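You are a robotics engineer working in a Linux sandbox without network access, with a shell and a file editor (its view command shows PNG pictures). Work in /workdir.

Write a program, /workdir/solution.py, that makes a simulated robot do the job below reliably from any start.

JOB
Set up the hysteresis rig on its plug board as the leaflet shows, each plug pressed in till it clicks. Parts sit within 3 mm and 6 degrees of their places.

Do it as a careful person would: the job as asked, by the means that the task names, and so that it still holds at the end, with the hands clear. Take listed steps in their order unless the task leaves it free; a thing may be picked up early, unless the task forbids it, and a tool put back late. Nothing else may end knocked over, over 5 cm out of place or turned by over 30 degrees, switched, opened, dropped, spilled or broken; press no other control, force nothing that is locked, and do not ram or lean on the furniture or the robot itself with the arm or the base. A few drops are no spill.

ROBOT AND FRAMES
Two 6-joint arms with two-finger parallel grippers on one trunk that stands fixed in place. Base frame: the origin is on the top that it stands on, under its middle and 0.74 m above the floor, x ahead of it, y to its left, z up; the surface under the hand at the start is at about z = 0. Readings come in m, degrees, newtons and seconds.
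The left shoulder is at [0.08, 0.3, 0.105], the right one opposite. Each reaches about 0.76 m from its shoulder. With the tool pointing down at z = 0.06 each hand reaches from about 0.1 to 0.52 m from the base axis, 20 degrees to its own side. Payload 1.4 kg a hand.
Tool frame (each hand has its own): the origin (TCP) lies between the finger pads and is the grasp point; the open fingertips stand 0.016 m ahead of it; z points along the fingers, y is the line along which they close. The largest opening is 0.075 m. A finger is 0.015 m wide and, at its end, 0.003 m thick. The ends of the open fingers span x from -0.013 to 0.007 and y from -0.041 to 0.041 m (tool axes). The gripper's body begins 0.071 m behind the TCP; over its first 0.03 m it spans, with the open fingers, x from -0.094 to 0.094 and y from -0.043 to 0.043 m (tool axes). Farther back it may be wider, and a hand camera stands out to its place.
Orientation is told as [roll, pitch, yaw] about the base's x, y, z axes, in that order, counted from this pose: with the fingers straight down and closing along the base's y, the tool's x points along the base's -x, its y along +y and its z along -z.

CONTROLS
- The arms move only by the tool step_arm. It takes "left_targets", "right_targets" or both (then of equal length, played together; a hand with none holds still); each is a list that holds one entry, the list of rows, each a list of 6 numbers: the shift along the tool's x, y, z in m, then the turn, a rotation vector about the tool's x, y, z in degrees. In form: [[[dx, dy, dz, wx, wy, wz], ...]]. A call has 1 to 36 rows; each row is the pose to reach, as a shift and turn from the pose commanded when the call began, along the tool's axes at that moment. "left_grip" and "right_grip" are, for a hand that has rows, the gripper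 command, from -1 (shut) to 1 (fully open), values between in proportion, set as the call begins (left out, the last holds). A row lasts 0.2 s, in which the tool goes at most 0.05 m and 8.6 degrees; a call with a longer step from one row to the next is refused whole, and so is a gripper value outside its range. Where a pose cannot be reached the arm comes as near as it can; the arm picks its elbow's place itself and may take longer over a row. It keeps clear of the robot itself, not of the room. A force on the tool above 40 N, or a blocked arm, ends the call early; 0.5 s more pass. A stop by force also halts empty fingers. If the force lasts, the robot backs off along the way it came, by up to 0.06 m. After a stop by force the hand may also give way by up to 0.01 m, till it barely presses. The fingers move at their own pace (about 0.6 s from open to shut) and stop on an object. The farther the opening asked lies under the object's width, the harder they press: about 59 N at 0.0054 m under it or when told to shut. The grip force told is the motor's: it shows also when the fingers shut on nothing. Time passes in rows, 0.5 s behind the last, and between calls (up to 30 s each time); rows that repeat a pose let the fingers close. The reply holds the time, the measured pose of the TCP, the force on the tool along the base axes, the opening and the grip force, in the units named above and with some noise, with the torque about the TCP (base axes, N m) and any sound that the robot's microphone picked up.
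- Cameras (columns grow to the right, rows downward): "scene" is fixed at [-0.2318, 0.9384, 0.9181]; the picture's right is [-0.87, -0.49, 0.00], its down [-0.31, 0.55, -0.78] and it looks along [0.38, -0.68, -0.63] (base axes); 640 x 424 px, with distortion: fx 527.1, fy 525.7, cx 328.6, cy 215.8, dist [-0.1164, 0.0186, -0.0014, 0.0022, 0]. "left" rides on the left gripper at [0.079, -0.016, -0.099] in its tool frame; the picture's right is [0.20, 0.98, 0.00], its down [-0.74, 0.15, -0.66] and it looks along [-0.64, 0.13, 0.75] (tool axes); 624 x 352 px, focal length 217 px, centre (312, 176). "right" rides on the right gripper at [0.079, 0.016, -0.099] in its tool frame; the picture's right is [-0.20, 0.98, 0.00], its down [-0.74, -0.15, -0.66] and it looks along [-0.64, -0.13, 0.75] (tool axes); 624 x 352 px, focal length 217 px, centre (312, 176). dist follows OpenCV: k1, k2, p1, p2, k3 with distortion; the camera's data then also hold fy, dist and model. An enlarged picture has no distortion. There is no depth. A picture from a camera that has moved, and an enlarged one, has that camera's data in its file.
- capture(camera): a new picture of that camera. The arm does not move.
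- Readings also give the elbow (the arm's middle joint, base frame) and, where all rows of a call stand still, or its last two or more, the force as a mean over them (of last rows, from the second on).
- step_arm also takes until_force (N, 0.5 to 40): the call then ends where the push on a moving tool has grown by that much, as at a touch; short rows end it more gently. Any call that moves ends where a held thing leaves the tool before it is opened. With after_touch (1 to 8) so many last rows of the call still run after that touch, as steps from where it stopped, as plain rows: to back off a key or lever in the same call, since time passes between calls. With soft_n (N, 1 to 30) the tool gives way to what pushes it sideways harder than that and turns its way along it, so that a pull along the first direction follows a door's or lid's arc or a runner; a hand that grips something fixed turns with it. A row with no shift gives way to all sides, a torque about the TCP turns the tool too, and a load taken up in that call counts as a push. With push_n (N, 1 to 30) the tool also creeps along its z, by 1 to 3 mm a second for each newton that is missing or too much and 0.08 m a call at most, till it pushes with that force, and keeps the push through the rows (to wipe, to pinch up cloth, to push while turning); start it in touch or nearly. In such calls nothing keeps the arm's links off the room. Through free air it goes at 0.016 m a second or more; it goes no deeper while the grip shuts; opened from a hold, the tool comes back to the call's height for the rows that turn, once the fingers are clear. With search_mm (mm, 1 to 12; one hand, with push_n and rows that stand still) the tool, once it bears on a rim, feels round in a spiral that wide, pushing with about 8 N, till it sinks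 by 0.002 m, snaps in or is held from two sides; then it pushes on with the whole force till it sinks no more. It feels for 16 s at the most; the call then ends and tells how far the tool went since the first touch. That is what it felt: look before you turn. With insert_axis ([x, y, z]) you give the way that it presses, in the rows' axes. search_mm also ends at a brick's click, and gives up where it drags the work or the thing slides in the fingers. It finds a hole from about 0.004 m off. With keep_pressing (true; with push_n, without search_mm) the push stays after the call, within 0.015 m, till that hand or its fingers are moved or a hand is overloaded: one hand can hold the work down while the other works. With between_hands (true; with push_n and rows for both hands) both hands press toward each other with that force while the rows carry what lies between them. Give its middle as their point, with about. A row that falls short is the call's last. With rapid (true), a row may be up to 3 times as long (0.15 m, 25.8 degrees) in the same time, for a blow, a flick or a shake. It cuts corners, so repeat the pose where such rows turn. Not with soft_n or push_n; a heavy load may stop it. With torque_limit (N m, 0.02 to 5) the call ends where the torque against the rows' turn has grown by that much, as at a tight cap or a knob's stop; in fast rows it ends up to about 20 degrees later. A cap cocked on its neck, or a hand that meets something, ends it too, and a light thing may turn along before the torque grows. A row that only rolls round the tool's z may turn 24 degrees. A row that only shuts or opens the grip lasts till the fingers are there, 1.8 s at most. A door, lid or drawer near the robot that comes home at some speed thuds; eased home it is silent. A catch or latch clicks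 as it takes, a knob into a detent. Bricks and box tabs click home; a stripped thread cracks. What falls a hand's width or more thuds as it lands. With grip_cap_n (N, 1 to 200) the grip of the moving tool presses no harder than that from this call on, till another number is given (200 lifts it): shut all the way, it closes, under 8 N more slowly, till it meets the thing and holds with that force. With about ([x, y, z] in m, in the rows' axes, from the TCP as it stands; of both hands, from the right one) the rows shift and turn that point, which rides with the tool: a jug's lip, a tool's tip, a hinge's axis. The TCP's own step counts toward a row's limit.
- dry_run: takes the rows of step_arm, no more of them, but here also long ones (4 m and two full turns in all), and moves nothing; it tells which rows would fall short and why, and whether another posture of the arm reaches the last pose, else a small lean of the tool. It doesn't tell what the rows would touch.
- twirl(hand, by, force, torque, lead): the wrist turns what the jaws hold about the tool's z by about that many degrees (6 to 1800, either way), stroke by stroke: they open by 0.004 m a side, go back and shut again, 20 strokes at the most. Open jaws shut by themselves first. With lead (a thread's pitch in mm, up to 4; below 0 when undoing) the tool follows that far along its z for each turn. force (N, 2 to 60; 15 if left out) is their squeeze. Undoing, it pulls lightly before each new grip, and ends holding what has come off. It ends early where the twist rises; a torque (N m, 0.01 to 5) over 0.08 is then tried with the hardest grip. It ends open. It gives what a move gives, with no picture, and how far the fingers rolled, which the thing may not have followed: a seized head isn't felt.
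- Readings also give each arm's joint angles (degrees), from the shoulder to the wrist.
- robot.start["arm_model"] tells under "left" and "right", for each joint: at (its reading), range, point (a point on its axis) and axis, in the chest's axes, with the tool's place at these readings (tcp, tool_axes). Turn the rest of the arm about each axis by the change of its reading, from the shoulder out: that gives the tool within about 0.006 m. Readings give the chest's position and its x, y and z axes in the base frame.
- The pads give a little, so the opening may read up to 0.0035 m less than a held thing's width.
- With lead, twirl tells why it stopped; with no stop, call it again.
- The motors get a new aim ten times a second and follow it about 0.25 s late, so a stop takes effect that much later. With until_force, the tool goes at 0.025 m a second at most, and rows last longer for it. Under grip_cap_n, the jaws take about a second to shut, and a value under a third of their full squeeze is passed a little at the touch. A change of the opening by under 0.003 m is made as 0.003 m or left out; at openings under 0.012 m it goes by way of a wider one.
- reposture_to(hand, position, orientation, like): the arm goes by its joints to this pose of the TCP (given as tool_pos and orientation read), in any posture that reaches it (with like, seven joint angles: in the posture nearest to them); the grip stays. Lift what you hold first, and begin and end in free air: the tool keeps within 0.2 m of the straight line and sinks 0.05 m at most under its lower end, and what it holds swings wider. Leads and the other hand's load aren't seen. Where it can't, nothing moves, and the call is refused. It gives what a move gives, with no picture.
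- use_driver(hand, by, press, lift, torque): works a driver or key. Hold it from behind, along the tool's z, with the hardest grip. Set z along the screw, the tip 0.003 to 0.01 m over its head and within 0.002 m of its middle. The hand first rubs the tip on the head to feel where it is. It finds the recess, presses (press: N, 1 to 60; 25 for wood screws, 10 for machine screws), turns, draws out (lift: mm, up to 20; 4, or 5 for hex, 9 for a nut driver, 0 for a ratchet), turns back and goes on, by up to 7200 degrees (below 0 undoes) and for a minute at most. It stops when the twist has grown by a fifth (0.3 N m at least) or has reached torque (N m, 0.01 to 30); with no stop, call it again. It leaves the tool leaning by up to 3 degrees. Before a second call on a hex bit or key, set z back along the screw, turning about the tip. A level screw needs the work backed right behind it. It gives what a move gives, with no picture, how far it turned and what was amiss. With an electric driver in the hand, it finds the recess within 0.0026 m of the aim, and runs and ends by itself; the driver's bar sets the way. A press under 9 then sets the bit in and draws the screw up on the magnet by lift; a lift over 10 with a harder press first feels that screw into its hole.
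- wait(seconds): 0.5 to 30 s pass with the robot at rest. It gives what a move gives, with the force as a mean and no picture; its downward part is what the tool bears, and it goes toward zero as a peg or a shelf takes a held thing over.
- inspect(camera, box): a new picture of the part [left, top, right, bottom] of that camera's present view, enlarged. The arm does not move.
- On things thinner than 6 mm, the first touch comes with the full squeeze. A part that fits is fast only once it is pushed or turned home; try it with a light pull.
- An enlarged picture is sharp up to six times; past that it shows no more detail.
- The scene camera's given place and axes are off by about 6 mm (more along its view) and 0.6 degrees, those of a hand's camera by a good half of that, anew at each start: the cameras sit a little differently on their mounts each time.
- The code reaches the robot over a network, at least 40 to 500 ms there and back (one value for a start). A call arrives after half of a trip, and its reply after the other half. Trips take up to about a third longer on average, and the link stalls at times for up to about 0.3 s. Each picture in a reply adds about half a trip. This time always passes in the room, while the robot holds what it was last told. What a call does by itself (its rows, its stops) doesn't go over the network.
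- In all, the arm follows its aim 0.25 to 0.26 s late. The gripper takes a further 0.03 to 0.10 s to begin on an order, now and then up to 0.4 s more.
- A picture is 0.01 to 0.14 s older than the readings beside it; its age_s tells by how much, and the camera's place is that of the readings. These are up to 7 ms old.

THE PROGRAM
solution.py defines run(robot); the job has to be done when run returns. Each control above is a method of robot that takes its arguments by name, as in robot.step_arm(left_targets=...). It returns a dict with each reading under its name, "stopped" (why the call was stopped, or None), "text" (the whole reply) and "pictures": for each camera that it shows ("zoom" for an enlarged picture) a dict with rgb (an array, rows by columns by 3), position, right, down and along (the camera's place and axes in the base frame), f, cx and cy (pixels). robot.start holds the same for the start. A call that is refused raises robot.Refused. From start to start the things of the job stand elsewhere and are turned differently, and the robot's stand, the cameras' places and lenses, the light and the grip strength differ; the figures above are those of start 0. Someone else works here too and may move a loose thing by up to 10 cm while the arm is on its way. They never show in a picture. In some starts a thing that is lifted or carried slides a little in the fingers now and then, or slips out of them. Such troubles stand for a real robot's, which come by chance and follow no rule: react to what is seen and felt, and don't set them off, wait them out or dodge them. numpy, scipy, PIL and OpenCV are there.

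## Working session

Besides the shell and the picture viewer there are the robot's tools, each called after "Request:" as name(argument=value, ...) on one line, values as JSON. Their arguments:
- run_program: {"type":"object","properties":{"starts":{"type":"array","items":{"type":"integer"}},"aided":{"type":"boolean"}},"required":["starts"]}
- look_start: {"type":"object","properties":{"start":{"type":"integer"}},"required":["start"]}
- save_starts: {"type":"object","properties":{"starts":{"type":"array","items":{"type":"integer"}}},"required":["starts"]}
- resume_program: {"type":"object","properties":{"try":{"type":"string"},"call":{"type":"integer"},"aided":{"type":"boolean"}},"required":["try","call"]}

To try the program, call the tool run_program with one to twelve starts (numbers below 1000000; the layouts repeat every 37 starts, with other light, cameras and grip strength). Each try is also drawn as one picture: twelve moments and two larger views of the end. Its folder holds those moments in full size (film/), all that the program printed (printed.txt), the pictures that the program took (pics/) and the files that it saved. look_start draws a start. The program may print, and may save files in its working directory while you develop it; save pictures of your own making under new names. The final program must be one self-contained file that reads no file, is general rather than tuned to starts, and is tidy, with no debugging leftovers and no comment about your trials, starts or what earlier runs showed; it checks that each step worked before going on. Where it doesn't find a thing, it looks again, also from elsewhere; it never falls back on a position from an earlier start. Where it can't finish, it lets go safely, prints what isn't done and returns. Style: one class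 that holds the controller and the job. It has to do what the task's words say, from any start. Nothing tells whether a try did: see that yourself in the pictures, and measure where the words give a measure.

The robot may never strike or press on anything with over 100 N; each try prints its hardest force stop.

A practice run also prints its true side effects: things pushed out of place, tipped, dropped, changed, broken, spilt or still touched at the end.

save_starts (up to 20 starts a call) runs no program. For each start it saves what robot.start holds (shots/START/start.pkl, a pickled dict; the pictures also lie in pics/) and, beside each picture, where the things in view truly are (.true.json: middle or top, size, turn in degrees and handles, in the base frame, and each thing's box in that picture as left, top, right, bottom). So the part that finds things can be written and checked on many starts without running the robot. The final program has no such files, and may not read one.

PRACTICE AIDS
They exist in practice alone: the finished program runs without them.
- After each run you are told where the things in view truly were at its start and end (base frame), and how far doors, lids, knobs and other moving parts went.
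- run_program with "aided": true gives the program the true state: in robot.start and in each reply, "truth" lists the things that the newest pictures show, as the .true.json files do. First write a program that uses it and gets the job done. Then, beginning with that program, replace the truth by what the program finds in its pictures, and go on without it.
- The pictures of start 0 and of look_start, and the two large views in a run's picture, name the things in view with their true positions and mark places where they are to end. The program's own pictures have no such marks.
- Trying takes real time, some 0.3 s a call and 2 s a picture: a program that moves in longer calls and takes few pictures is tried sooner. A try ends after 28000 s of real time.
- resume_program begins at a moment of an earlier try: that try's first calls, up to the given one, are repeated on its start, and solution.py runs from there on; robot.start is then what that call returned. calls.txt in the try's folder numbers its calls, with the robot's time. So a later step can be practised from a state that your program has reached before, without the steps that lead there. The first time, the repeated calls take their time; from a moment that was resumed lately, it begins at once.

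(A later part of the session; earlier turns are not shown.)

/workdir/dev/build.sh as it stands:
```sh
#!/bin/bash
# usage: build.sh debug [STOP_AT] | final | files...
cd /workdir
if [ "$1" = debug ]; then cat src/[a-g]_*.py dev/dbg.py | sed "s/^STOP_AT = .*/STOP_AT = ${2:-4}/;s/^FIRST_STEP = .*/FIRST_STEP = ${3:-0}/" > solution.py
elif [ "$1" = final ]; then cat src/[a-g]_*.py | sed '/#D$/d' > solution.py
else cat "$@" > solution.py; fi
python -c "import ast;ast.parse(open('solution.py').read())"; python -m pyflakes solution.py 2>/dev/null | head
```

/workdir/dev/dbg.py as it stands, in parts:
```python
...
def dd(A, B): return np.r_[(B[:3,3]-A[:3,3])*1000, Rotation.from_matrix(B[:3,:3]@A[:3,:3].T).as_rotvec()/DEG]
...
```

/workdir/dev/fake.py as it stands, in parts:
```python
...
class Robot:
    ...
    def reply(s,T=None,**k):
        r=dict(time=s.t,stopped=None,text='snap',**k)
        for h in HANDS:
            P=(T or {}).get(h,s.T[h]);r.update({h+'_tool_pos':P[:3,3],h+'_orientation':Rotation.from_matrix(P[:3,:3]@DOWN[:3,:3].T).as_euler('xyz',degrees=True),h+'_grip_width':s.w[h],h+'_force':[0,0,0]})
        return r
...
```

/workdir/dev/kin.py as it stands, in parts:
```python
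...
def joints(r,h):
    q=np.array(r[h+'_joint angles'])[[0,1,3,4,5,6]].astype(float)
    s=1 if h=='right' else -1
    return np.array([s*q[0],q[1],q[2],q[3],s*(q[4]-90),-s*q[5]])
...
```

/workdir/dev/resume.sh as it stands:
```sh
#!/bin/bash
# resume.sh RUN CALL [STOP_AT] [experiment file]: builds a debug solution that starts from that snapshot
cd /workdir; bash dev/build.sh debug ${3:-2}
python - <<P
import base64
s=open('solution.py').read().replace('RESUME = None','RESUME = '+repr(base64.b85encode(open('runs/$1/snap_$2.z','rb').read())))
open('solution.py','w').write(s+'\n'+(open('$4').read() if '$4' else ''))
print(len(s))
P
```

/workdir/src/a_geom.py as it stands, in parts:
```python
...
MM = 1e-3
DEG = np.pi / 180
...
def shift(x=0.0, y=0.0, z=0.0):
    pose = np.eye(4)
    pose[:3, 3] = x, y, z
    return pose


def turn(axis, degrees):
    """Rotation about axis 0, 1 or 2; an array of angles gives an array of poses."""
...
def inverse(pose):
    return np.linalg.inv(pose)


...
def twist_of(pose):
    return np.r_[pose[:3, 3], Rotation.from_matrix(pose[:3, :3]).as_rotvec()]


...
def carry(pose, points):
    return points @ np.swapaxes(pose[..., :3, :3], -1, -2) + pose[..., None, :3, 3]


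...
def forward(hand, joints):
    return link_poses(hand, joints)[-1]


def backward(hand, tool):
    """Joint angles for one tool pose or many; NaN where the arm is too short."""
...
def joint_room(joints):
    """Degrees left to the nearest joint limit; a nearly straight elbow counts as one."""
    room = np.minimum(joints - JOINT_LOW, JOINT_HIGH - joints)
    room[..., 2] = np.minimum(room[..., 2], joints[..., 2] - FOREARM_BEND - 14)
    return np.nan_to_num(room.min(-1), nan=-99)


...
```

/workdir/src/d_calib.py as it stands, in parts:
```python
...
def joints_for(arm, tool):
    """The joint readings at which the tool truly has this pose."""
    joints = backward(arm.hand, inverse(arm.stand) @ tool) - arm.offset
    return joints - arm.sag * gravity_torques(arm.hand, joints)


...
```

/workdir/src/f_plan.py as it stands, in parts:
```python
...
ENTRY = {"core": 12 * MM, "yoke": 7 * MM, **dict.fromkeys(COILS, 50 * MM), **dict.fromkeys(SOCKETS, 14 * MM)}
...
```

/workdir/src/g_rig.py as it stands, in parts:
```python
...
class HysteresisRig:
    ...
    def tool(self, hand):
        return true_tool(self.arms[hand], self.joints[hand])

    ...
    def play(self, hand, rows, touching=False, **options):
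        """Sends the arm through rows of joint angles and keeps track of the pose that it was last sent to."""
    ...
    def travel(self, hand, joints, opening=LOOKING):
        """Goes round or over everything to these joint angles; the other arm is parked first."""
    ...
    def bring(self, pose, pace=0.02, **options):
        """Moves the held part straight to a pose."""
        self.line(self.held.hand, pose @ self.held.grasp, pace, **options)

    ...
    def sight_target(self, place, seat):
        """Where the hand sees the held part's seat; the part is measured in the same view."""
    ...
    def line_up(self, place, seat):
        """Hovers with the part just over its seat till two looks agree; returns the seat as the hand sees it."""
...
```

```bash
cd /workdir && cat src/b_shapes.py | sed -n 1,207p
```

```text
# ---------------------------------------------------------------- shapes

TABLE_COLOUR = np.array([0.86, 1.0, 0.945])
# Tones are redness, yellowness and brightness, once the camera's colour cast is taken out.
PALETTE = {"table": [(-0.14, -0.02, 0.78), (-0.14, -0.02, 0.55), (-0.15, 0, 0.36)],
           "white": [(0, 0.01, 1), (0, 0, 0.75), (0.01, 0.02, 0.56), (0.07, 0.13, 0.55)],
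           "dark": [(-0.01, -0.03, 0.15), (-0.03, -0.06, 0.38), (0.1, 0.2, 0.16), (-0.09, 0, 0.2), (0.04, 0.08, 0.27)],
           "wood": [(0.12, 0.26, 0.92), (0.17, 0.36, 0.85), (0.17, 0.36, 0.6), (0.16, 0.33, 0.4)],
           "yellow": [(0.1, 0.6, 0.85), (0.14, 0.9, 0.8), (0.2, 1.3, 0.6), (0.12, 0.8, 0.45), (0.22, 1.1, 0.45)],
           "orange": [(0.45, 0.55, 0.9), (0.58, 0.8, 0.85), (0.67, 1, 0.6), (0.56, 0.75, 0.5), (0.38, 0.53, 0.5), (0.42, 0.5, 0.25)],
           "green": [(-0.4, 0.05, 0.7), (-0.65, 0.1, 0.5), (-0.45, 0.27, 0.3), (-0.4, 0.1, 0.35)],
           "red": [(0.6, 0.28, 0.85), (0.85, 0.47, 0.75), (1, 0.6, 0.55), (0.72, 0.42, 0.4)],
           "blue": [(-0.22, -0.45, 0.8), (-0.4, -0.75, 0.75), (-0.3, -0.6, 0.35)]}
LABEL = {name: index for index, name in enumerate([*PALETTE, "unseen", "metal", "paper"])}
CORNERS = np.array(list(itertools.product((-1, 1), repeat=3)), float)
OUTLINE, CREASE, DARK_INSIDE, DARK_LINE = range(4)


def convex(points):
    """A convex solid as its corners and outward planes."""
    points = np.array(points, float)
    return Record(corners=points, planes=np.unique(ConvexHull(points).equations.round(6), axis=0))


def placed(solids, pose):
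    back = inverse(pose)
    return [Record(corners=carry(pose, s.corners), planes=s.planes @ back) for s in solids]


def clearance(points, solids):
    """How far each point lies outside of the nearest solid (a lower bound, negative inside)."""
    result = np.full(points.shape[:-1], 1.0)
    low, high = points.reshape(-1, 3).min(0) - 0.03, points.reshape(-1, 3).max(0) + 0.03
    for solid in solids:
        a, b = solid.corners.min(0), solid.corners.max(0)
        if (a > high).any() or (b < low).any():
            continue
        near = ((points > a - 0.03) & (points < b + 0.03)).all(-1)
        result[near] = np.minimum(result[near], (points[near] @ solid.planes[:, :3].T + solid.planes[:, 3]).max(-1))
    return result


def hidden(eye, points, solids, margin=0.0, short=0.0):
    """Which points cannot be seen from the eye; the solids grow by margin and the sight lines stop short."""
    result = np.zeros(len(points), bool)
    rays = points - eye
    length = np.linalg.norm(rays, axis=1)
    rays = rays / length[:, None]
    for solid in solids:
        middle = solid.corners.mean(0)
        radius = np.linalg.norm(solid.corners - middle, axis=1).max() + 2 * max(margin, 0)
        along = rays @ (middle - eye)
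        near = np.flatnonzero(((middle - eye) @ (middle - eye) - along ** 2 < radius ** 2)
                              & (along - radius < length) & ~result)
        if len(near):
            height = solid.planes[:, :3] @ eye + solid.planes[:, 3] - margin
            slope = rays[near] @ solid.planes[:, :3].T + 1e-12
            enter = np.where(slope < 0, -height / slope, 0.004).max(1)
            leave = np.where(slope > 0, -height / slope, 9).min(1)
            result[near] = enter < np.minimum(leave, length[near] - short)
    return result


def stroke(path, kind, step=4.0):
    """Marks along a printed line or colour border; the dark side of a border is on the left."""
    marks = []
    for a, b in zip(np.array(path[:-1], float), np.array(path[1:], float)):
        count = max(1, round(np.linalg.norm(b - a) / step))
        marks += [np.r_[(a + (b - a) * (i + 0.5) / count) * MM, unit(b - a), kind] for i in range(count)]
    return marks


def dot(x, y, z, radius):
    return [np.r_[np.array([x + radius * np.cos(a), y + radius * np.sin(a), z]) * MM, -np.sin(a), np.cos(a), 0, DARK_INSIDE]
            for a in np.arange(8) * np.pi / 4]


def spread_out(points, count):
    """The indices of so many of the points, as far from one another as can be."""
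    chosen, distance = [], np.full(len(points), 9.0)
    for _ in range(count):
        chosen.append(distance.argmax())
        distance = np.minimum(distance, np.linalg.norm(points - points[chosen[-1]], axis=1))
    return np.array(chosen)


def build(blocks, marks=(), step=2.5, probed_above=-99):
    """A shape from blocks (x0, x1, y0, y1, z0, z1, edge radius, colour) and marks printed on faces that look up."""
    spans = np.sort(np.array([b[:6] for b in blocks], float).reshape(-1, 3, 2), axis=2) * MM
    middles, halves = spans.mean(2), (spans[..., 1] - spans[..., 0]) / 2
    solids = [convex(m + h * CORNERS) for m, h in zip(middles, halves)]
    edges, colours = [], []
    for middle, half, block in zip(middles, halves, blocks):
        radius = block[6] * MM
        for axis, s, t in itertools.product(range(3), (-1, 1), (-1, 1)):
            along, a, b = np.eye(3)[axis], s * np.eye(3)[(axis + 1) % 3], t * np.eye(3)[(axis + 2) % 3]
            length = 2 * (half[axis] - radius)
            count = round(length / (step * MM))
            for i in range(count):
                point = middle + (a + b) * half + along * length * ((i + 0.5) / count - 0.5)
                probes = point + 0.2 * MM * np.array([a - b, b - a, a + b])
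                if (abs(probes[:, None] - middles) < halves).all(2).any():
                    continue
                edges.append(np.r_[point - (a + b) * radius, along, a, b, radius])
                colours.append(LABEL[block[7]])
    edges, colours = np.array(edges), np.array(colours)
    outward = edges[:, 6:9] + edges[:, 9:12]
    skin = edges[:, :3] + outward * edges[:, 12:]
    plain = colours == colours[0]
    probes = np.flatnonzero(plain & (skin[:, 2] > probed_above * MM))
    probes = probes[spread_out(skin[probes], 36)]
    return Record(solids=solids, edges=edges, colours=colours, marks=np.array(marks).reshape(-1, 7), skin=skin,
                  outline=np.concatenate([skin[spread_out(skin, 70)]] + [s.corners for s in solids]),
                  inner=skin[probes] - outward[probes] * 1.5 * MM, outer=skin[probes] + outward[probes] * 3.5 * MM,
                  half=np.ptp(skin[plain], axis=0) / 2, middle=(skin[plain].min(0) + skin[plain].max(0)) / 2)


BOARD_TOP, BLOCK_TOP, TRAY_TOP = 26, 20, 8
SOCKETS = {"link": [(-92, 40), (92, 40), (-60, -52), (0, -52), (60, -52)],
           "white": [(-140, 40)], "yellow": [(-120, -52)], "orange": [(140, 40)], "green": [(120, -52)]}
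COILS = {"red": -34, "blue": 34}
CRADLE_Y = 40
BLOCK_SOCKETS = list(itertools.product((-52, 0, 52), (-66, 0, 66)))


def board_shape():
    z = BOARD_TOP
    blocks = [(-165, 165, -95, 95, 10, z, 0, "white")]
    wires = [[(-116, -61.5), (-64, -61.5)], [(-56, -61.5), (-4, -61.5)], [(4, -42.5), (56, -42.5)], [(64, -61.5), (116, -61.5)]]
    marks = []
    for s in (-1, 1):
        blocks += [(s * 44.7, s * 49.5, 24.5, 55.5, z, 38, 0, "dark"), (s * 14, s * 44.7, 24.5, 29.3, z, 38, 0, "dark"),
                   (s * 14, s * 44.7, 50.7, 55.5, z, 38, 0, "dark")]
        wires += [[(s * x, y) for x, y in wire] for wire in (
            [(140, 54), (140, 72), (157, 72), (157, -15), (120, -15), (120, -38)], [(88, 49.5), (56, 49.5)],
            [(136, 30.5), (96, 30.5)], [(34, 18), (34, -5), (60, -5), (60, -38)])]
    for wire in wires:
        marks += stroke([(x, y, z) for x, y in wire], DARK_LINE)
    for x, y in sum(SOCKETS.values(), []):
        marks += dot(x, y - 9.5, z, 2.1) + dot(x, y + 9.5, z, 2.1)
    return build(blocks, marks, step=5)


def block_shape():
    marks = [m for x, y in BLOCK_SOCKETS for d in (-9.5, 9.5) for m in dot(x, y + d, BLOCK_TOP, 2.3)]
    return build([(-85, 85, -105, 105, 0, BLOCK_TOP, 1, "wood")], marks, step=5)


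def plug_shape(colour):
    pins = [(-2, 2, y - 2, y + 2, -14, 0, 1.9, "metal") for y in (-9.5, 9.5)]
    bar = [(-1.15, 1.15, -10.8, 10.8, 27.8, 28.05, 0, "white")] if colour == "dark" else []
    return build([(-8.87, 8.87, -17.9, 17.9, 0, 27.8, 2.3, colour)] + pins + bar, step=2)


def coil_shape(colour):
    blocks = []
    for z0, z1, outer, tint in ((-20, -16.6, 21.5, colour), (-16.6, 16.6, 20.3, "metal"), (16.6, 20, 21.5, colour)):
        for s in (-1, 1):
            blocks += [(-outer, outer, s * 10.6, s * outer, z0, z1, 0, tint), (s * 10.6, s * outer, -10.6, 10.6, z0, z1, 0, tint)]
    return build(blocks, probed_above=19)


def core_shape():
    return build([(-44, 44, -10, 10, 0, 20, 0.4, "dark")] + [(s * 24, s * 44, -10, 10, 20, 70, 0.4, "dark") for s in (-1, 1)])


def yoke_shape():
    blocks = [(-44, 44, -10, 10, 0, 20, 0.4, "dark")]
    for s in (-1, 1):
        blocks += [(s * 44, s * 47.8, -13.8, 13.8, -7, 12, 0.7, "dark")]
        blocks += [(s * 26, s * 44, t * 10, t * 13.8, -7, 12, 0.7, "dark") for t in (-1, 1)]
    return build(blocks)


def leaflet_shape():
    lines = [[(x, -145, 0), (x, 118, 0)] for x in (-103, -2, 100)] + [[(-203, y, 0), (200, y, 0)] for y in (-13.5, 118.5)]
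    return build([(-212, 212, -152.5, 152.5, -4, 0, 0, "white")], sum((stroke(line, DARK_LINE, 12) for line in lines), []), step=8)


SHAPES = {"board": board_shape(), "leaflet": leaflet_shape(), "block": block_shape(), "tray": build([(-85, 85, -105, 105, 0, TRAY_TOP, 2.8, "wood")], step=5),
          "link": plug_shape("dark"), "core": core_shape(), "yoke": yoke_shape(),
          **{colour: plug_shape(colour) for colour in ("white", "yellow", "orange", "green")},
          **{colour: coil_shape(colour) for colour in ("red", "blue")}}


def finger_solids(side):
    """A finger whose pad lies at y = 0, from its cross-sections (z, back edge, thickness)."""
    sections = ((16, -5, 3), (-14, -32, 8), (-38, -57, 17.5), (-53, -94, 23), (-69, -94, 25))
    return [convex([np.array([x, side * y, z]) * MM for z, back, thick in pair for x in (back, 7) for y in (0, thick)])
            for pair in zip(sections, sections[1:])]


def cuboid(x0, x1, y0, y1, z0, z1):
    return convex(np.array(list(itertools.product((x0, x1), (y0, y1), (z0, z1)))) * MM)


FINGERS = {side: finger_solids(side) for side in (-1, 1)}
PALM = [cuboid(-94, 7, -43, 43, -90, -60), cuboid(-94, -14, -29, 29, -195, -90)]
CAMERA_PLACE = {hand: np.array([79.05, -16.4 * s, -99.45]) * MM for hand, s in SIDE.items()}
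CAMERA = {hand: [cuboid(68, 97, -16 * s - 14, -16 * s + 14, -123, -94)] for hand, s in SIDE.items()}
STALK = {hand: [cuboid(-14, 68, -8 * s - 12, -8 * s + 12, -124, -104)] for hand, s in SIDE.items()}


def gripper_solids(width):
    return placed(FINGERS[-1], shift(y=-width / 2)) + placed(FINGERS[1], shift(y=width / 2)) + PALM
```

```bash
cd /workdir
sed -n '/SNAP 86 insert/,$p' runs/026_start6/trace.txt | head -60 | cut -c1-200; cat src/d_calib.py; sed -n '/^def gravity_torques/,$p' src/a_geom.py | tail -3; grep -n "def true_links" -A28 src/*.py | cut -d- -f3- | head -60
```

```text
109 SNAP 86 insert
113   move l 13  [-1.   0.3 -0.3  0.2 -0.1  0.5] F [-4.2  3.3 -4.9] w19.7  
113   pict 58 l [-0.8  0.6 -0.5  0.3 -0.1  0.3]
113  fit 58 held(0.06) core 0.50 n62 c1.00 [ 0.3  0.1  0.1 -0.  -0.1  0.5]
113  fit 58  board 0.88 n225 c1.00 [ 3.4  0.1  1.7 -0.  -0.4  0.2]
115   move l 5  [-1.1  1.  -0.9 -0.   0.5  0.2] F [ 2.4 -1.  -2.4] w19.7  
115   pict 59 l [-0.7  0.8 -0.9  0.1  0.4  0.1]
115  fit 59 held(0.03) core 0.56 n76 c1.00 [ 0.3  0.1  0.1 -0.1 -0.   0.6]
115  fit 59  board 0.86 n222 c1.00 [ 1.2 -0.8  2.  -0.  -0.4 -0. ]
115 line up distance=1.22 angle=0.745
118   move l 5 T [-0.8  0.4 -0.7  0.   0.3  0.1] F [-5.1  3.3 -6.4] w19.7  
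119   move l 4 T [-0.6  0.3  5.6 -0.2  0.1  0.1] F [ 4.  -0.1  8.9] w19.7  
119 feel height=5 lag=5.55
119   pict 60 l [-0.6  0.5  5.5 -0.   0.1  0. ]
119  fit 60 held(0.04) core 0.55 n76 c1.00 [ 0.2  0.4 -0.3 -0.1  0.1  0.4]
119  fit 60  board 0.85 n221 c1.00 [ 0.3  0.1  0.8  0.1 -0.3  0. ]
119 miss aimed=[0. 0. 0.] at=[-0.4 -0.4  0.3] off=[-0.7 -0.1 -0.3]
121   move l 3 T [ 0.2 -0.9 -1.2 -0.2 -0.1  0.2] F [ 0.6  0.2 -4.7] w19.7  
123   move l 5 T [ 0.1 -0.4  0.4  0.   0.2  0.2] F [ 2.3 -1.1 -2.2] w19.7  
124   move l 4 T [-0.3 -0.1  5.4 -0.2 -0.   0.2] F [ 3.5 -2.1  6.5] w19.7  
124 feel height=5 lag=5.43
124   pict 61 l [-0.6  0.2  5.3 -0.1 -0.   0.2]
124  fit 61 held(0.13) core 0.66 n74 c1.00 [-0.1  1.7  0.8 -0.   0.2  0.5]
124  fit 61  board 0.85 n220 c1.00 [ 0.2 -0.   0.9  0.1 -0.3  0. ]
124 miss aimed=[ 0.3  0.  -0. ] at=[-1.  -0.4  0.4] off=[ 0.2 -0.1 -0.2]
126   move l 3 T [ 0.6  0.1 -0.7 -0.1 -0.  -0.1] F [-3.   1.7 -5.1] w19.7  
128   move l 5 T [-0.4  0.8  1.5 -0.   0.4  0.1] F [ 1.5 -0.4 -3.2] w19.7  
130   move l 4 T [-0.3  0.1  6.2 -0.1  0.2  0.1] F [ 4.  -2.9  8.7] w19.7  
130 feel height=5 lag=6.19
130   pict 62 l [-0.6  0.1  6.1 -0.   0.2  0. ]
130  fit 62 held(0.01) core 0.62 n78 c1.00 [ 0.1 -0.5  0.7 -1.1 -0.2 -0.1]
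130  fit 62  board 0.85 n222 c1.00 [ 0.  -0.2  0.9  0.1 -0.3  0. ]
130 miss aimed=[0.3 0.2 0.1] at=[ 2.2  0.3 -0.4] off=[ 0.8  0.2 -1.2]
131   move l 3 T [-0.5 -1.1 -1.1 -0.1  0.1 -0.1] F [ 2.  -2.2 -2.4] w19.7  
133   move l 5 T [ 0.3  0.  -0.9 -0.   0.2  0.1] F [-3.3  2.7 -4.8] w19.7  
134   move l 4 T [-0.   0.4  6.5 -0.4 -0.2  0.2] F [ 3.2 -1.6 11.1] w19.7  
134 feel height=5 lag=6.45
134   pict 63 l [-0.1  0.5  6.4 -0.2 -0.2  0.1]
134  fit 63 held(0.01) core 0.65 n76 c1.00 [ 0.1  0.9 -1.1  0.6  0.5  0.4]
134  fit 63  board 0.84 n218 c1.00 [-0.   0.2  0.5  0.1 -0.3 -0. ]
134 miss aimed=[0.6 0.1 0. ] at=[-0.8  0.3  0.4] off=[-0.2 -0.2  0.2]
136   move l 3 T [ 1.7  0.3 -0.  -0.   0.1  0.2] F [-4.4  3.7 -4.5] w19.7  
138   move l 5 T [-1.  -0.4 -1.6  0.1  0.2  0.2] F [ 5.  -3.  -2.7] w19.7  
139   move l 4 T [-1.5  0.2  5.8 -0.  -0.1  0.2] F [ 4.5 -1.6  9.6] w19.7  
139 feel height=5 lag=5.77
139   pict 64 l [-1.9  0.5  5.8  0.1 -0.1  0.2]
139  fit 64 held(-0.04) core 0.63 n78 c1.00 [ 0.  -0.7  1.  -1.2 -0.4 -0.3]
139  fit 64  board 0.85 n224 c1.00 [ 0.2  0.1  0.8  0.1 -0.3  0.1]
139 miss aimed=[ 0.5  0.1 -0.1] at=[ 2.4 -1.3 -0.5] off=[ 1.   0.7 -1.2]
141   move l 3 T [ 0.5 -0.9 -0.6 -0.4 -0.  -0. ] F [-4.1  3.  -5.1] w19.7  
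143   move l 5 T [-0.2 -0.3  0.6  0.1  0.1  0.1] F [-0.3  2.1 -2.1] w19.7  
144   move l 4 T [-0.3  0.3  6.6  0.1 -0.1  0.1] F [ 4.3 -1.2 10. ] w19.7  
144 feel height=5 lag=6.6
144   pict 65 l [-0.7  0.8  6.2  0.2 -0.   0. ]
144  fit 65 held(0.00) core 0.65 n80 c1.00 [ 0.2  0.7 -0.8 -0.2  0.3  0.3]
144  fit 65  board 0.86 n221 c1.00 [-0.2  0.1  0.4  0.1 -0.3 -0. ]
144 miss aimed=[0.4 0.2 0. ] at=[-0.8  0.5  0.3] off=[-0.1 -0.1 -0.2]
146   move l 3 T [ 0.6 -0.6 -1.1 -0.3 -0.1  0.2] F [-2.7  2.6 -4.9] w19.7  
146   pict 66 l [ 0.2 -0.5 -1.  -0.2 -0.1  0.2]
146  fit 66 held(-0.00) core 0.64 n76 c1.00 [-0.1 -0.5  0.7 -1.  -0.2 -0.3]
# ---------------------------------------------------------------- where the hands truly are

STAND_SPREAD = np.r_[5 * MM, 5 * MM, 5 * MM, 1.5 * DEG, 1.5 * DEG, 0.5 * DEG]
OFFSET_SPREAD = 2.0
SAG, SAG_SPREAD = np.array([0, 0.05, 0.06, 0.22, 0.9, 0]), np.array([0, 0.04, 0.05, 0.2, 0.5, 0])
MOUNT_SPREAD = np.r_[4 * MM, 4 * MM, 5 * MM, 0.35 * DEG, 0.35 * DEG, 0.35 * DEG]
ERROR_COUNT = 42


def arm_errors(errors, hand):
    """The stand's pose, the joints' offsets and sag, and the camera's shift, from errors counted in their spreads."""
    own = errors[6 + 18 * HANDS.index(hand):]
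    return Record(hand=hand, stand=pose_of(errors[:6] * STAND_SPREAD), offset=own[:6] * OFFSET_SPREAD,
                  sag=SAG + own[6:12] * SAG_SPREAD, mount=pose_of(own[12:18] * MOUNT_SPREAD))


def true_links(arm, joints):
    """Where the links and the tool truly are at these joint readings."""
    return [arm.stand @ link for link in link_poses(arm.hand, joints + arm.offset + arm.sag * gravity_torques(arm.hand, joints))]


def true_tool(arm, joints):
    return true_links(arm, joints)[-1]


def joints_for(arm, tool):
    """The joint readings at which the tool truly has this pose."""
    joints = backward(arm.hand, inverse(arm.stand) @ tool) - arm.offset
    return joints - arm.sag * gravity_torques(arm.hand, joints)


def calibrate(errors, slabs, sightings, mounts):
    """The errors and the slabs' places that best explain the sightings of the slabs."""
    names = list(slabs)
    groups = []
    for hand, name in itertools.product(HANDS, names):
        own = [s for s in sightings if (s.hand, s.name) == (hand, name)]
        if own:
            groups.append((hand, name, *(np.array([getattr(s, key) for s in own]) for key in ("joints", "seen", "root"))))

    def places(x):
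        return {name: slabs[name] @ shift(*step[:2] * 0.1) @ turn(2, step[2] * 20)
                for name, step in zip(names, x[ERROR_COUNT:].reshape(-1, 3))}

    def misses(x):
        arms, place, result = {hand: arm_errors(x, hand) for hand in HANDS}, places(x), []
        for hand, name, joints, seen, root in groups:
            miss = inverse(place[name]) @ true_tool(arms[hand], joints) @ mounts[hand] @ arms[hand].mount @ seen
            twist = np.c_[miss[:, :3, 3], (miss - miss.swapaxes(1, 2))[:, (2, 0, 1), (1, 2, 0)] / 2]
            result.append((root @ twist[..., None])[..., 0])
        return np.concatenate(result)

    x = np.r_[errors, np.zeros(3 * len(names))]
    for bound in (300, 30, 10, 5, 4, 4):
        miss = misses(x)
        weight = np.repeat(1 / (1 + (miss ** 2).sum(1) / bound ** 2), 6)
        jacobian = np.stack([(misses(x + step) - miss).ravel() * 1e3 for step in np.eye(len(x)) * 1e-3], 1)
        x = x - np.linalg.solve((jacobian.T * weight) @ jacobian + np.eye(len(x)), jacobian.T @ (weight * miss.ravel()) + x)
    return x[:ERROR_COUNT], places(x), np.linalg.norm(misses(x), axis=1)


    return torques


src/d_calib.py:17:def true_links(arm, joints):
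    """Where the links and the tool truly are at these joint readings."""
    return [arm.stand @ link for link in link_poses(arm.hand, joints + arm.offset + arm.sag * gravity_torques(arm.hand, joints))]


def true_tool(arm, joints):
    return true_links(arm, joints)[-1]


def joints_for(arm, tool):
    """The joint readings at which the tool truly has this pose."""
    joints = backward(arm.hand, inverse(arm.stand) @ tool) - arm.offset
    return joints - arm.sag * gravity_torques(arm.hand, joints)


def calibrate(errors, slabs, sightings, mounts):
    """The errors and the slabs' places that best explain the sightings of the slabs."""
    names = list(slabs)
    groups = []
    for hand, name in itertools.product(HANDS, names):
        own = [s for s in sightings if (s.hand, s.name) == (hand, name)]
        if own:
            groups.append((hand, name, *(np.array([getattr(s, key) for s in own]) for key in ("joints", "seen", "root"))))

    def places(x):
        return {name: slabs[name] @ shift(*step[:2] * 0.1) @ turn(2, step[2] * 20)
                for name, step in zip(names, x[ERROR_COUNT:].reshape(-1, 3))}

    def misses(x):
```

```bash
cd /workdir && sed -n '/SNAP 338 insert/,/SNAP 379/p' runs/026_start6/trace.txt | grep -E "move|feel|miss" | cut -c1-160 | head -50; cat runs/026_start6/calls.txt | sed -n 90,96p | cut -c1-400
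```

```text
447   move l 16  [-3.  -1.3 -2.4  0.   0.3 -0.2] F [-5.5  5.3 -4.8] w42.6  
450   move l 5  [-2.9  0.8 -4.1  0.4  0.8  0.2] F [ 5.6 -5.   0.2] w42.6  
452   move l 5 T [-1.4  1.  -1.5  0.2  0.5  0. ] F [-1.5  1.7 -2.3] w42.6  
454   move l 4 T [ 4.4  0.4  4.2  0.2 -1.4  0.4] F [ 3.3 -1.4  6.3] w42.6  
454 feel height=43 lag=4.15
454 miss aimed=[0. 0. 0.] at=[ 1.4  1.3 -0. ] off=[-1.7  0.1 -3.2]
456   move l 3 T [ 1.   1.1 -0.9  0.3 -0.4  0.2] F [-1.4  1.7 -3.8] w42.6  
458   move l 5 T [-1.7  0.8 -2.3  0.3  0.3 -0.1] F [ 3.6 -3.3 -0.4] w42.6  
459   move l 4 T [ 3.6  1.   3.9 -0.  -1.7  0.1] F [ 1.9 -1.9  5.8] w42.6  
459 feel height=43 lag=3.85
459 miss aimed=[0. 0. 0.] at=[-2.5  0.7  0.5] off=[-1.7 -0.3 -5.3]
462   move l 3 T [ 0.2  2.2  0.2  0.4 -0.4 -0.1] F [-1.   0.3 -2.3] w42.6  
463   move l 5 T [-1.5  0.9  0.7  0.2  0.5  0.2] F [1.3 0.6 0.4] w42.6  
465   move l 4 T [ 3.2  0.4  4.4  0.2 -1.2  0.2] F [ 2.  -1.6  6.4] w42.6  
465 feel height=43 lag=4.39
465 miss aimed=[0. 0. 0.] at=[-1.   0.6  0.5] off=[-1.7 -0.1 -4.4]
467   move l 3 T [-0.1  1.7  0.3  0.5 -0.5  0. ] F [-2.3  3.3 -3.6] w42.6  
468   move l 5 T [-2.3  0.6 -1.4  0.3  0.6 -0.2] F [ 1.6 -0.8 -1.5] w42.6  
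470   move l 4 T [ 2.4  1.2  4.2  0.  -1.1  0. ] F [ 2.4 -1.8  7.2] w42.6  
470 feel height=43 lag=4.22
470 miss aimed=[ 0.2 -0.2  0. ] at=[-2.4 -0.4 -0.2] off=[-1.5 -0.2 -4.6]
472   move l 3 T [ 0.1  2.5  0.   0.3 -0.5 -0.2] F [-3.8  3.4 -4.1] w42.6  
474   move l 5 T [-2.6  1.5 -1.1  0.3  0.8 -0.2] F [ 1.1 -1.3 -0.3] w42.6  
475   move l 4 T [ 3.9  1.9  4.   0.1 -1.4  0.2] F [ 3.2 -3.6  6.6] w42.6  
475 feel height=43 lag=3.99
475 miss aimed=[ 0.1 -0.2  0.1] at=[ 2.   1.  -0.5] off=[-1.7 -0.2 -3.2]
478   move l 3 T [ 0.4  2.4  0.2  0.4 -0.4 -0. ] F [-3.6  2.5 -3.8] w42.6  
479   move l 5 T [-1.8  1.3 -1.6  0.2  0.7  0.2] F [ 3.8 -2.8 -0.5] w42.6  
481   move l 4 T [ 3.   1.1  4.2 -0.1 -1.3  0.4] F [ 1.4 -0.2  3.9] w42.6  
481 feel height=43 lag=4.19
481 miss aimed=[ 0.2 -0.1  0.1] at=[-1.1  0.5  1. ] off=[-1.7 -0.3 -5. ]
483   move l 3 T [-0.1  1.2 -0.2  0.3 -0.4  0.2] F [-3.6  4.  -3.8] w42.6  
486   move l 5  [-2.   0.5 -0.5  0.2  0.5  0.1] F [ 0.8 -0.6  0.1] w42.6  
488   move l 5 T [-1.5  1.2 -1.  -0.   0.4 -0.1] F [ 2.4 -1.5  0.5] w42.6  
490   move l 4 T [ 0.3  1.7 -2.3  0.3  0.   0.1] F [ 4.3 -4.   0.5] w42.6  
490 feel height=43 lag=-2.3
491   move l 4 T [ 0.8  1.9 -1.6  0.3  0.   0.2] F [ 4.1 -3.7  0.6] w42.6  
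491 feel height=32.2 lag=-1.64
492   move l 4 T [ 0.5  1.5 -1.6  0.3 -0.   0.2] F [ 3.9 -3.7 -0.7] w42.6  
492 feel height=21.5 lag=-1.57
494   move l 4 T [ 0.8  1.2 -0.6  0.2 -0.3  0.3] F [ 4.2 -3.3 -0.2] w42.6  
494 feel height=10.8 lag=-0.602
495   move l 4 T [ 0.3  0.6  1.2  0.  -0.2  0.1] F [ 0.  -0.9 -0.1] w42.6  
495 feel height=0 lag=1.17
497   move l 2 T [ 0.6  0.6  0.5  0.  -0.2  0.1] F [ 0.1 -1.1  0.2] w42.6  
498   move l 1 T [ 1.4 -0.1  0.8  0.1 -0.3 -0.2] F [-3.2  2.7 -0.8] w56.5  
499   move l 5  [ 1.9 -1.4 -0.6 -0.  -0.3 -0.6] F [ 3.8 -4.7  1.4] w56.5  
499 placed blue on=board goal=True clicked=False miss=[ 0.1  0.2 -1.3  0.8 -0.4 -0.8]
90 115.5 s inspect
91 117.9 s step_arm
92 119.4 s step_arm
93 119.5 s inspect
94 121.4 s step_arm
95 123.0 s step_arm
96 124.5 s step_arm
```

```bash
cd /workdir && cat > dev/x12.py <<'E'
def experiment(rig):
    place = rig.place; hand = rig.held.hand; kind = rig.held.part.kind
    seat, above = inverse(rig.slabs[place.on]) @ place.pose, shift(z=ENTRY[kind] + 0.018)
    rig.travel(hand, joints_for(rig.arms[hand], place.pose @ above @ rig.held.grasp))
    half, face, inward = {'core': ((44, 10), 0, 1), 'yoke': ((44, 10), -7, -1), 'red': ((10, 10), -20, -1), 'blue': ((10, 10), -20, -1)}[kind]
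    def off(t, c):
        p = inverse(t @ shift(z=ENTRY[kind])) @ rig.tool(hand) @ inverse(rig.held.grasp)
        return np.r_[(carry(p, c[None])[0] - c) / MM, twist_of(p)[3:] / DEG]
    rng = np.random.default_rng(1)
    for trial, (sx, sy) in enumerate([(1, 1), (-1, 1), (1, -1), (-1, -1)] * 2):
        target = rig.line_up(place, seat)
        e = rng.uniform(-1, 1, 3) * (1.2, 1.2, 0.5)
        T = target @ shift(*e[:2] * MM) @ turn(2, e[2])
        c = np.array([sx * half[0], sy * half[1], face]) * MM
        A, B = (3, 12) if half[0] > 20 else (10, 10)
        def pose(x, y, z, a, b):
            return T @ shift(z=ENTRY[kind]) @ shift(*c + np.array([inward * sx * x, inward * sy * y, z]) * MM) @ turn(0, -sy * b) @ turn(1, sx * a) @ shift(*-c)
        stages = [(-3, -3, 6, A, B), (-3, -3, -5, A, B), (4, -3, -5, A, B), (4, -3, -6, 0, B), (3, 4, -6, 0, B), (2, 4, -7, 0, 0), (0, 0, -9, 0, 0)]
        J = joints_for(rig.arms[hand], np.array([pose(*s) @ rig.held.grasp for s in stages]))
        print('S trial', trial, sx, sy, e, 'room', joint_room(J).min(), file=rig.out)
        if joint_room(J).min() < 1: continue
        for s in stages:
            rig.bring(pose(*s), 0.02 if s[2] > 0 else 0.004, touching=True)
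            if trial < 4 or s is stages[-1]:
                g = rig.held.grasp
                try: o = off(rig.sight_target(place, seat), c)
                except RuntimeError as x: o = str(x)
                rig.held.grasp = g
                print('S   ', s, o, 'lag', dd(rig.aim[hand], rig.read[hand]), np.array(rig.reply[hand + '_force']), file=rig.out)
        rig.bring(T @ shift(z=ENTRY[kind] + 0.008), 0.006, touching=True)
E
bash dev/resume.sh 026_start6 86 2 dev/x12.py
```

```text
270581
```

Request:
resume_program(try="026_start6", call=86)

```text
start 6: the program ran to its end; ended at 205 s after 77 calls; force stops 0; side effects: loop core is still touched; picture: runs/027_start6/film.png
truly, at the start (base frame, m): plug board middle [0.375, 0.05, 0.019], turned -90.0 degrees; ferrite core middle [0.425, 0.362, 0.043], turned 157.0 degrees; red coil middle [0.33, 0.261, 0.028], turned 76.0 degrees; blue coil middle [0.399, 0.437, 0.026], turned 153.0 degrees; ferrite yoke middle [0.285, 0.369, 0.022], turned -121.0 degrees; fuse plug middle [0.344, -0.271, 0.027], turned -102.0 degrees; yellow resistor plug middle [0.235, -0.153, 0.009], turned -64.0 degrees; orange resistor plug middle [0.484, -0.235, 0.009], turned -69.0 degrees; capacitor plug middle [0.209, -0.185, 0.009], turned 140.0 degrees; link plug middle [0.416, -0.363, 0.009], turned -36.0 degrees; link plug middle [0.28, -0.257, 0.027], turned -102.0 degrees; link plug middle [0.355, -0.22, 0.027], turned -102.0 degrees; link plug middle [0.42, -0.234, 0.027], turned -102.0 degrees; link plug middle [0.409, -0.285, 0.027], turned -102.0 degrees; coil board middle [0.362, 0.343, 0.004], turned -93.0 degrees; plug block middle [0.355, -0.22, 0.01], turned -102.0 degrees
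truly, at the end (base frame, m): plug board middle [0.375, 0.05, 0.019], turned -90.0 degrees; ferrite core middle [0.413, 0.048, 0.079], turned 87.0 degrees; red coil middle [0.33, 0.261, 0.028], turned 76.0 degrees; blue coil middle [0.399, 0.437, 0.026], turned 153.0 degrees; ferrite yoke middle [0.285, 0.369, 0.022], turned -121.0 degrees; fuse plug middle [0.344, -0.271, 0.027], turned -102.0 degrees; yellow resistor plug middle [0.235, -0.153, 0.009], turned -64.0 degrees; orange resistor plug middle [0.484, -0.235, 0.009], turned -69.0 degrees; capacitor plug middle [0.209, -0.185, 0.009], turned 140.0 degrees; link plug middle [0.416, -0.363, 0.009], turned -36.0 degrees; link plug middle [0.28, -0.257, 0.027], turned -102.0 degrees; link plug middle [0.355, -0.22, 0.027], turned -102.0 degrees; link plug middle [0.42, -0.234, 0.027], turned -102.0 degrees; link plug middle [0.409, -0.285, 0.027], turned -102.0 degrees; yellow lens cloth middle [0.28, -0.532, 0.022], its own corners [[0.246, -0.451, 0.001], [0.237, -0.524, 0.018], [0.296, -0.665, 0.001], [0.249, -0.548, 0.028]], 18% lying open; hysteresis rig leaflet middle [0.615, -0.123, 0.133], turned -93.0 degrees
done 0 cpu 16
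```

```bash
cd /workdir && grep "^S" runs/027_start6/trace.txt | cut -c1-200; cat dev/show.py dev/crop.py | head -40
```

```text
S trial 0 1 1 [ 0.   1.1 -0.4] room -99.0
S trial 1 -1 1 [ 1.1 -0.5 -0.1] room -11.365280478374302
S trial 2 1 -1 [ 0.8 -0.2  0. ] room 16.155000591667644
S    (-3, -3, 6, 3, 12) [-1.7  0.1  2.9 10.9  3.2 -0.2] lag [-1.7 -0.5 -2.3  0.2  0.9 -0.4] [ 4.6 -2.5 -2.3]
S    (-3, -3, -5, 3, 12) [-1.6  0.8  1.5 11.5  2.  -0. ] lag [-1.7  0.   4.8 -0.1  0.3 -0.3] [0.5 0.  8.8]
S    (4, -3, -5, 3, 12) [ 0.2  2.   1.4 11.7  2.5  0.4] lag [-1.5  4.   5.4  0.6  0.3 -0.2] [-4.1  5.7  4.1]
S    (4, -3, -6, 0, 12) [-1.   2.2 -0.5 11.6 -0.4  0.6] lag [-1.8  4.8  5.6  1.1  0.   0.4] [-0.4  0.4  7.8]
S    (3, 4, -6, 0, 12) [-0.9  2.3 -0.3 13.  -0.9  0.5] lag [ 4.2  3.5  5.2  0.7 -1.2  0.2] [1.9 0.7 7.5]
S    (2, 4, -7, 0, 0) [-0.8  1.7 -0.8  2.2 -0.   0.3] lag [ 5.3  4.7  6.4  1.2 -2.5 -0.2] [-4.5  2.2  7.2]
S    (0, 0, -9, 0, 0) [-0.8  1.5 -0.7  1.2  0.1  0.1] lag [ 1.9  2.6  8.2  1.  -1.3 -0. ] [-4.2  1.2  8.4]
S trial 3 -1 -1 [-1.1  0.6  0. ] room 14.274306385347003
S    (-3, -3, 6, 3, 12) [ 1.1  1.   2.5 10.9 -2.8 -1.2] lag [-3.1  0.9 -2.9  0.3  1.1 -0.6] [ 4.2 -3.3 -3. ]
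S    (-3, -3, -5, 3, 12) [ 1.3  1.1 -2.  11.1 -3.  -1.2] lag [-3.   0.6  2.5  0.2  0.9 -0.6] [ 2.1 -0.6  5.5]
S    (4, -3, -5, 3, 12) [ 1.4  1.4 -3.  11.8 -4.  -0.8] lag [-1.2 -3.4  1.9 -0.7  0.3 -0.3] [ 0.4 -2.9  5.1]
S    (4, -3, -6, 0, 12) [ 1.3  1.3 -0.7 12.  -1.7 -0.9] lag [-2.2 -3.8  4.9 -1.3  0.2 -0.7] [-4.4  3.3  7.1]
S    (3, 4, -6, 0, 12) [ 1.3  0.8 -0.7 12.8 -1.7 -0.6] lag [ 2.6 -4.6  5.1 -1.3 -0.7 -0.7] [1.6 0.5 8.3]
S    (2, 4, -7, 0, 0) [ 1.4  0.3 -0.6  1.6 -1.2 -0.3] lag [ 3.5 -2.2  5.8 -0.8 -1.3 -0.2] [-4.3  2.1  6.8]
S    (0, 0, -9, 0, 0) [ 1.4  0.3 -0.6  0.7 -1.1 -0.3] lag [-0.2 -0.3  7.7 -0.7 -0.4 -0.1] [-4.3  2.5  9.6]
S trial 4 1 1 [-0.4  0.7 -0.2] room -99.0
S trial 5 -1 1 [-0.1 -0.9 -0.1] room -17.536030340645553
S trial 6 1 -1 [-0.7 -0.6  0.3] room 14.629241920364521
S    (0, 0, -9, 0, 0) [-0.8  1.2  1.4  1.6 -1.6  0.6] lag [ 1.3  2.1  8.2  0.8 -1.4  0.4] [-3.5  1.6  7.3]
S trial 7 -1 -1 [-0.5 -0.   0.5] room 11.275128898381325
S    (0, 0, -9, 0, 0) [-0.7 -2.1  0.   0.6  0.4  0.6] lag [-0.8  1.   8.1 -0.  -0.8 -0.1] [-4.   1.8  9.7]
exec(open('/workdir/dev/rl.py').read())
L=loadrun(sys.argv[1]);ks=[int(a) for a in sys.argv[2:]]
ims=[]
for k in ks:
    im=overlay(getview(L,k),2 if len(ks)<=2 else 1.25);cv2.putText(im,str(k),(5,20),0,.7,(0,0,255),2);ims.append(im)
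mont(ims,1 if len(ks)<=2 else 2,'f')
exec(open('/workdir/dev/rl.py').read())
# crop.py RUN S k...: overlay crops round the held part's foot, raw beside overlay
L=loadrun(sys.argv[1]);S=float(sys.argv[2]);ims=[]
for k in map(int,sys.argv[3:]):
    v=getview(L,k);f=next(f for f in v.fits if f['kind'] in PART_COUNTS)
    c,_=project(v,carry(inverse(v.pose)@f['pose'],np.zeros((1,3))));c=((c[0]+.5)*S).astype(int)
    o=overlay(v,S);fits=v.fits;v.fits=[];r=overlay(v,S)
    for im in (r,o):
        im=cv2.getRectSubPix(im,(600,420),(float(c[0]),float(c[1])));cv2.putText(im,str(k),(5,20),0,.7,(0,0,255),2);ims.append(im)
mont(ims,2,'f')
```

```bash
cd /workdir && cat > dev/x13.py <<'E'
def jac(hand, q):
    T = forward(hand, q)
    return np.stack([np.r_[(forward(hand, q + d)[:3, 3] - T[:3, 3]), Rotation.from_matrix(forward(hand, q + d)[:3, :3] @ T[:3, :3].T).as_rotvec()] / (1e-3 * DEG) for d in np.eye(6) * 1e-3], 1)
def experiment(rig):
    place = rig.place; hand = rig.held.hand; kind = rig.held.part.kind
    seat, above = inverse(rig.slabs[place.on]) @ place.pose, shift(z=ENTRY[kind] + 0.018)
    rig.travel(hand, joints_for(rig.arms[hand], place.pose @ above @ rig.held.grasp))
    target = rig.line_up(place, seat)
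    def report(tag):
        r = rig.reply; w = np.r_[r[hand + '_force'], r[hand + '_ft_torque']]; q = rig.joints[hand]
        g = rig.held.grasp
        try:
            t = rig.sight_target(place, seat)
            p = twist_of(inverse(t @ shift(z=ENTRY[kind])) @ rig.tool(hand) @ inverse(rig.held.grasp)) / (MM, MM, MM, DEG, DEG, DEG)
        except RuntimeError as x: p = str(x)
        rig.held.grasp = g
        with np.printoptions(precision=2): print('S', tag, 'dq', backward(hand, rig.aim[hand]) - q, 'tau', -jac(hand, q).T @ w, file=rig.out, end=' ')
        print('F', w[:3], 'at', p, file=rig.out)
    T = target @ shift(4 * MM, 3 * MM, ENTRY[kind])
    rig.bring(T @ shift(z=0.006), touching=True); report('free')
    rig.bring(T @ shift(z=-0.009), 0.004, touching=True); report('down')
    q0 = backward(hand, rig.aim[hand]); print('S q', q0, file=rig.out)
    for j, size in ((0, 1.5), (3, 4), (4, 4), (5, 5)):
        for s in (0.5, 1, 0, -0.5, -1, 0):
            q = q0 + np.eye(6)[j] * s * size
            rig.play(hand, [q, q, q], True); report(f'j{j} {s * size}')
    rig.bring(T @ shift(z=0.006), touching=True); report('free')
E
bash dev/resume.sh 026_start6 86 2 dev/x13.py
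```

```text
270581
```

Request:
resume_program(try="026_start6", call=86)

```text
start 6: the program ran to its end; ended at 167 s after 58 calls; force stops 0; side effects: loop core is still touched; picture: runs/028_start6/film.png
truly, at the start (base frame, m): plug board middle [0.375, 0.05, 0.019], turned -90.0 degrees; ferrite core middle [0.425, 0.362, 0.043], turned 157.0 degrees; red coil middle [0.33, 0.261, 0.028], turned 76.0 degrees; blue coil middle [0.399, 0.437, 0.026], turned 153.0 degrees; ferrite yoke middle [0.285, 0.369, 0.022], turned -121.0 degrees; fuse plug middle [0.344, -0.271, 0.027], turned -102.0 degrees; yellow resistor plug middle [0.235, -0.153, 0.009], turned -64.0 degrees; orange resistor plug middle [0.484, -0.235, 0.009], turned -69.0 degrees; capacitor plug middle [0.209, -0.185, 0.009], turned 140.0 degrees; link plug middle [0.416, -0.363, 0.009], turned -36.0 degrees; link plug middle [0.28, -0.257, 0.027], turned -102.0 degrees; link plug middle [0.355, -0.22, 0.027], turned -102.0 degrees; link plug middle [0.42, -0.234, 0.027], turned -102.0 degrees; link plug middle [0.409, -0.285, 0.027], turned -102.0 degrees; coil board middle [0.362, 0.343, 0.004], turned -93.0 degrees; plug block middle [0.355, -0.22, 0.01], turned -102.0 degrees
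truly, at the end (base frame, m): plug board middle [0.375, 0.05, 0.019], turned -90.0 degrees; ferrite core middle [0.415, 0.044, 0.079], turned 87.0 degrees; red coil middle [0.33, 0.261, 0.028], turned 76.0 degrees; blue coil middle [0.399, 0.437, 0.026], turned 153.0 degrees; ferrite yoke middle [0.285, 0.369, 0.022], turned -121.0 degrees; fuse plug middle [0.344, -0.271, 0.027], turned -102.0 degrees; yellow resistor plug middle [0.235, -0.153, 0.009], turned -64.0 degrees; orange resistor plug middle [0.484, -0.235, 0.009], turned -69.0 degrees; capacitor plug middle [0.209, -0.185, 0.009], turned 140.0 degrees; link plug middle [0.416, -0.363, 0.009], turned -36.0 degrees; link plug middle [0.28, -0.257, 0.027], turned -102.0 degrees; link plug middle [0.355, -0.22, 0.027], turned -102.0 degrees; link plug middle [0.42, -0.234, 0.027], turned -102.0 degrees; link plug middle [0.409, -0.285, 0.027], turned -102.0 degrees; yellow lens cloth middle [0.28, -0.532, 0.022], its own corners [[0.246, -0.451, 0.001], [0.237, -0.524, 0.018], [0.296, -0.665, 0.001], [0.249, -0.548, 0.028]], 18% lying open; hysteresis rig leaflet middle [0.615, -0.123, 0.133], turned -93.0 degrees
done 0 cpu 17
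```

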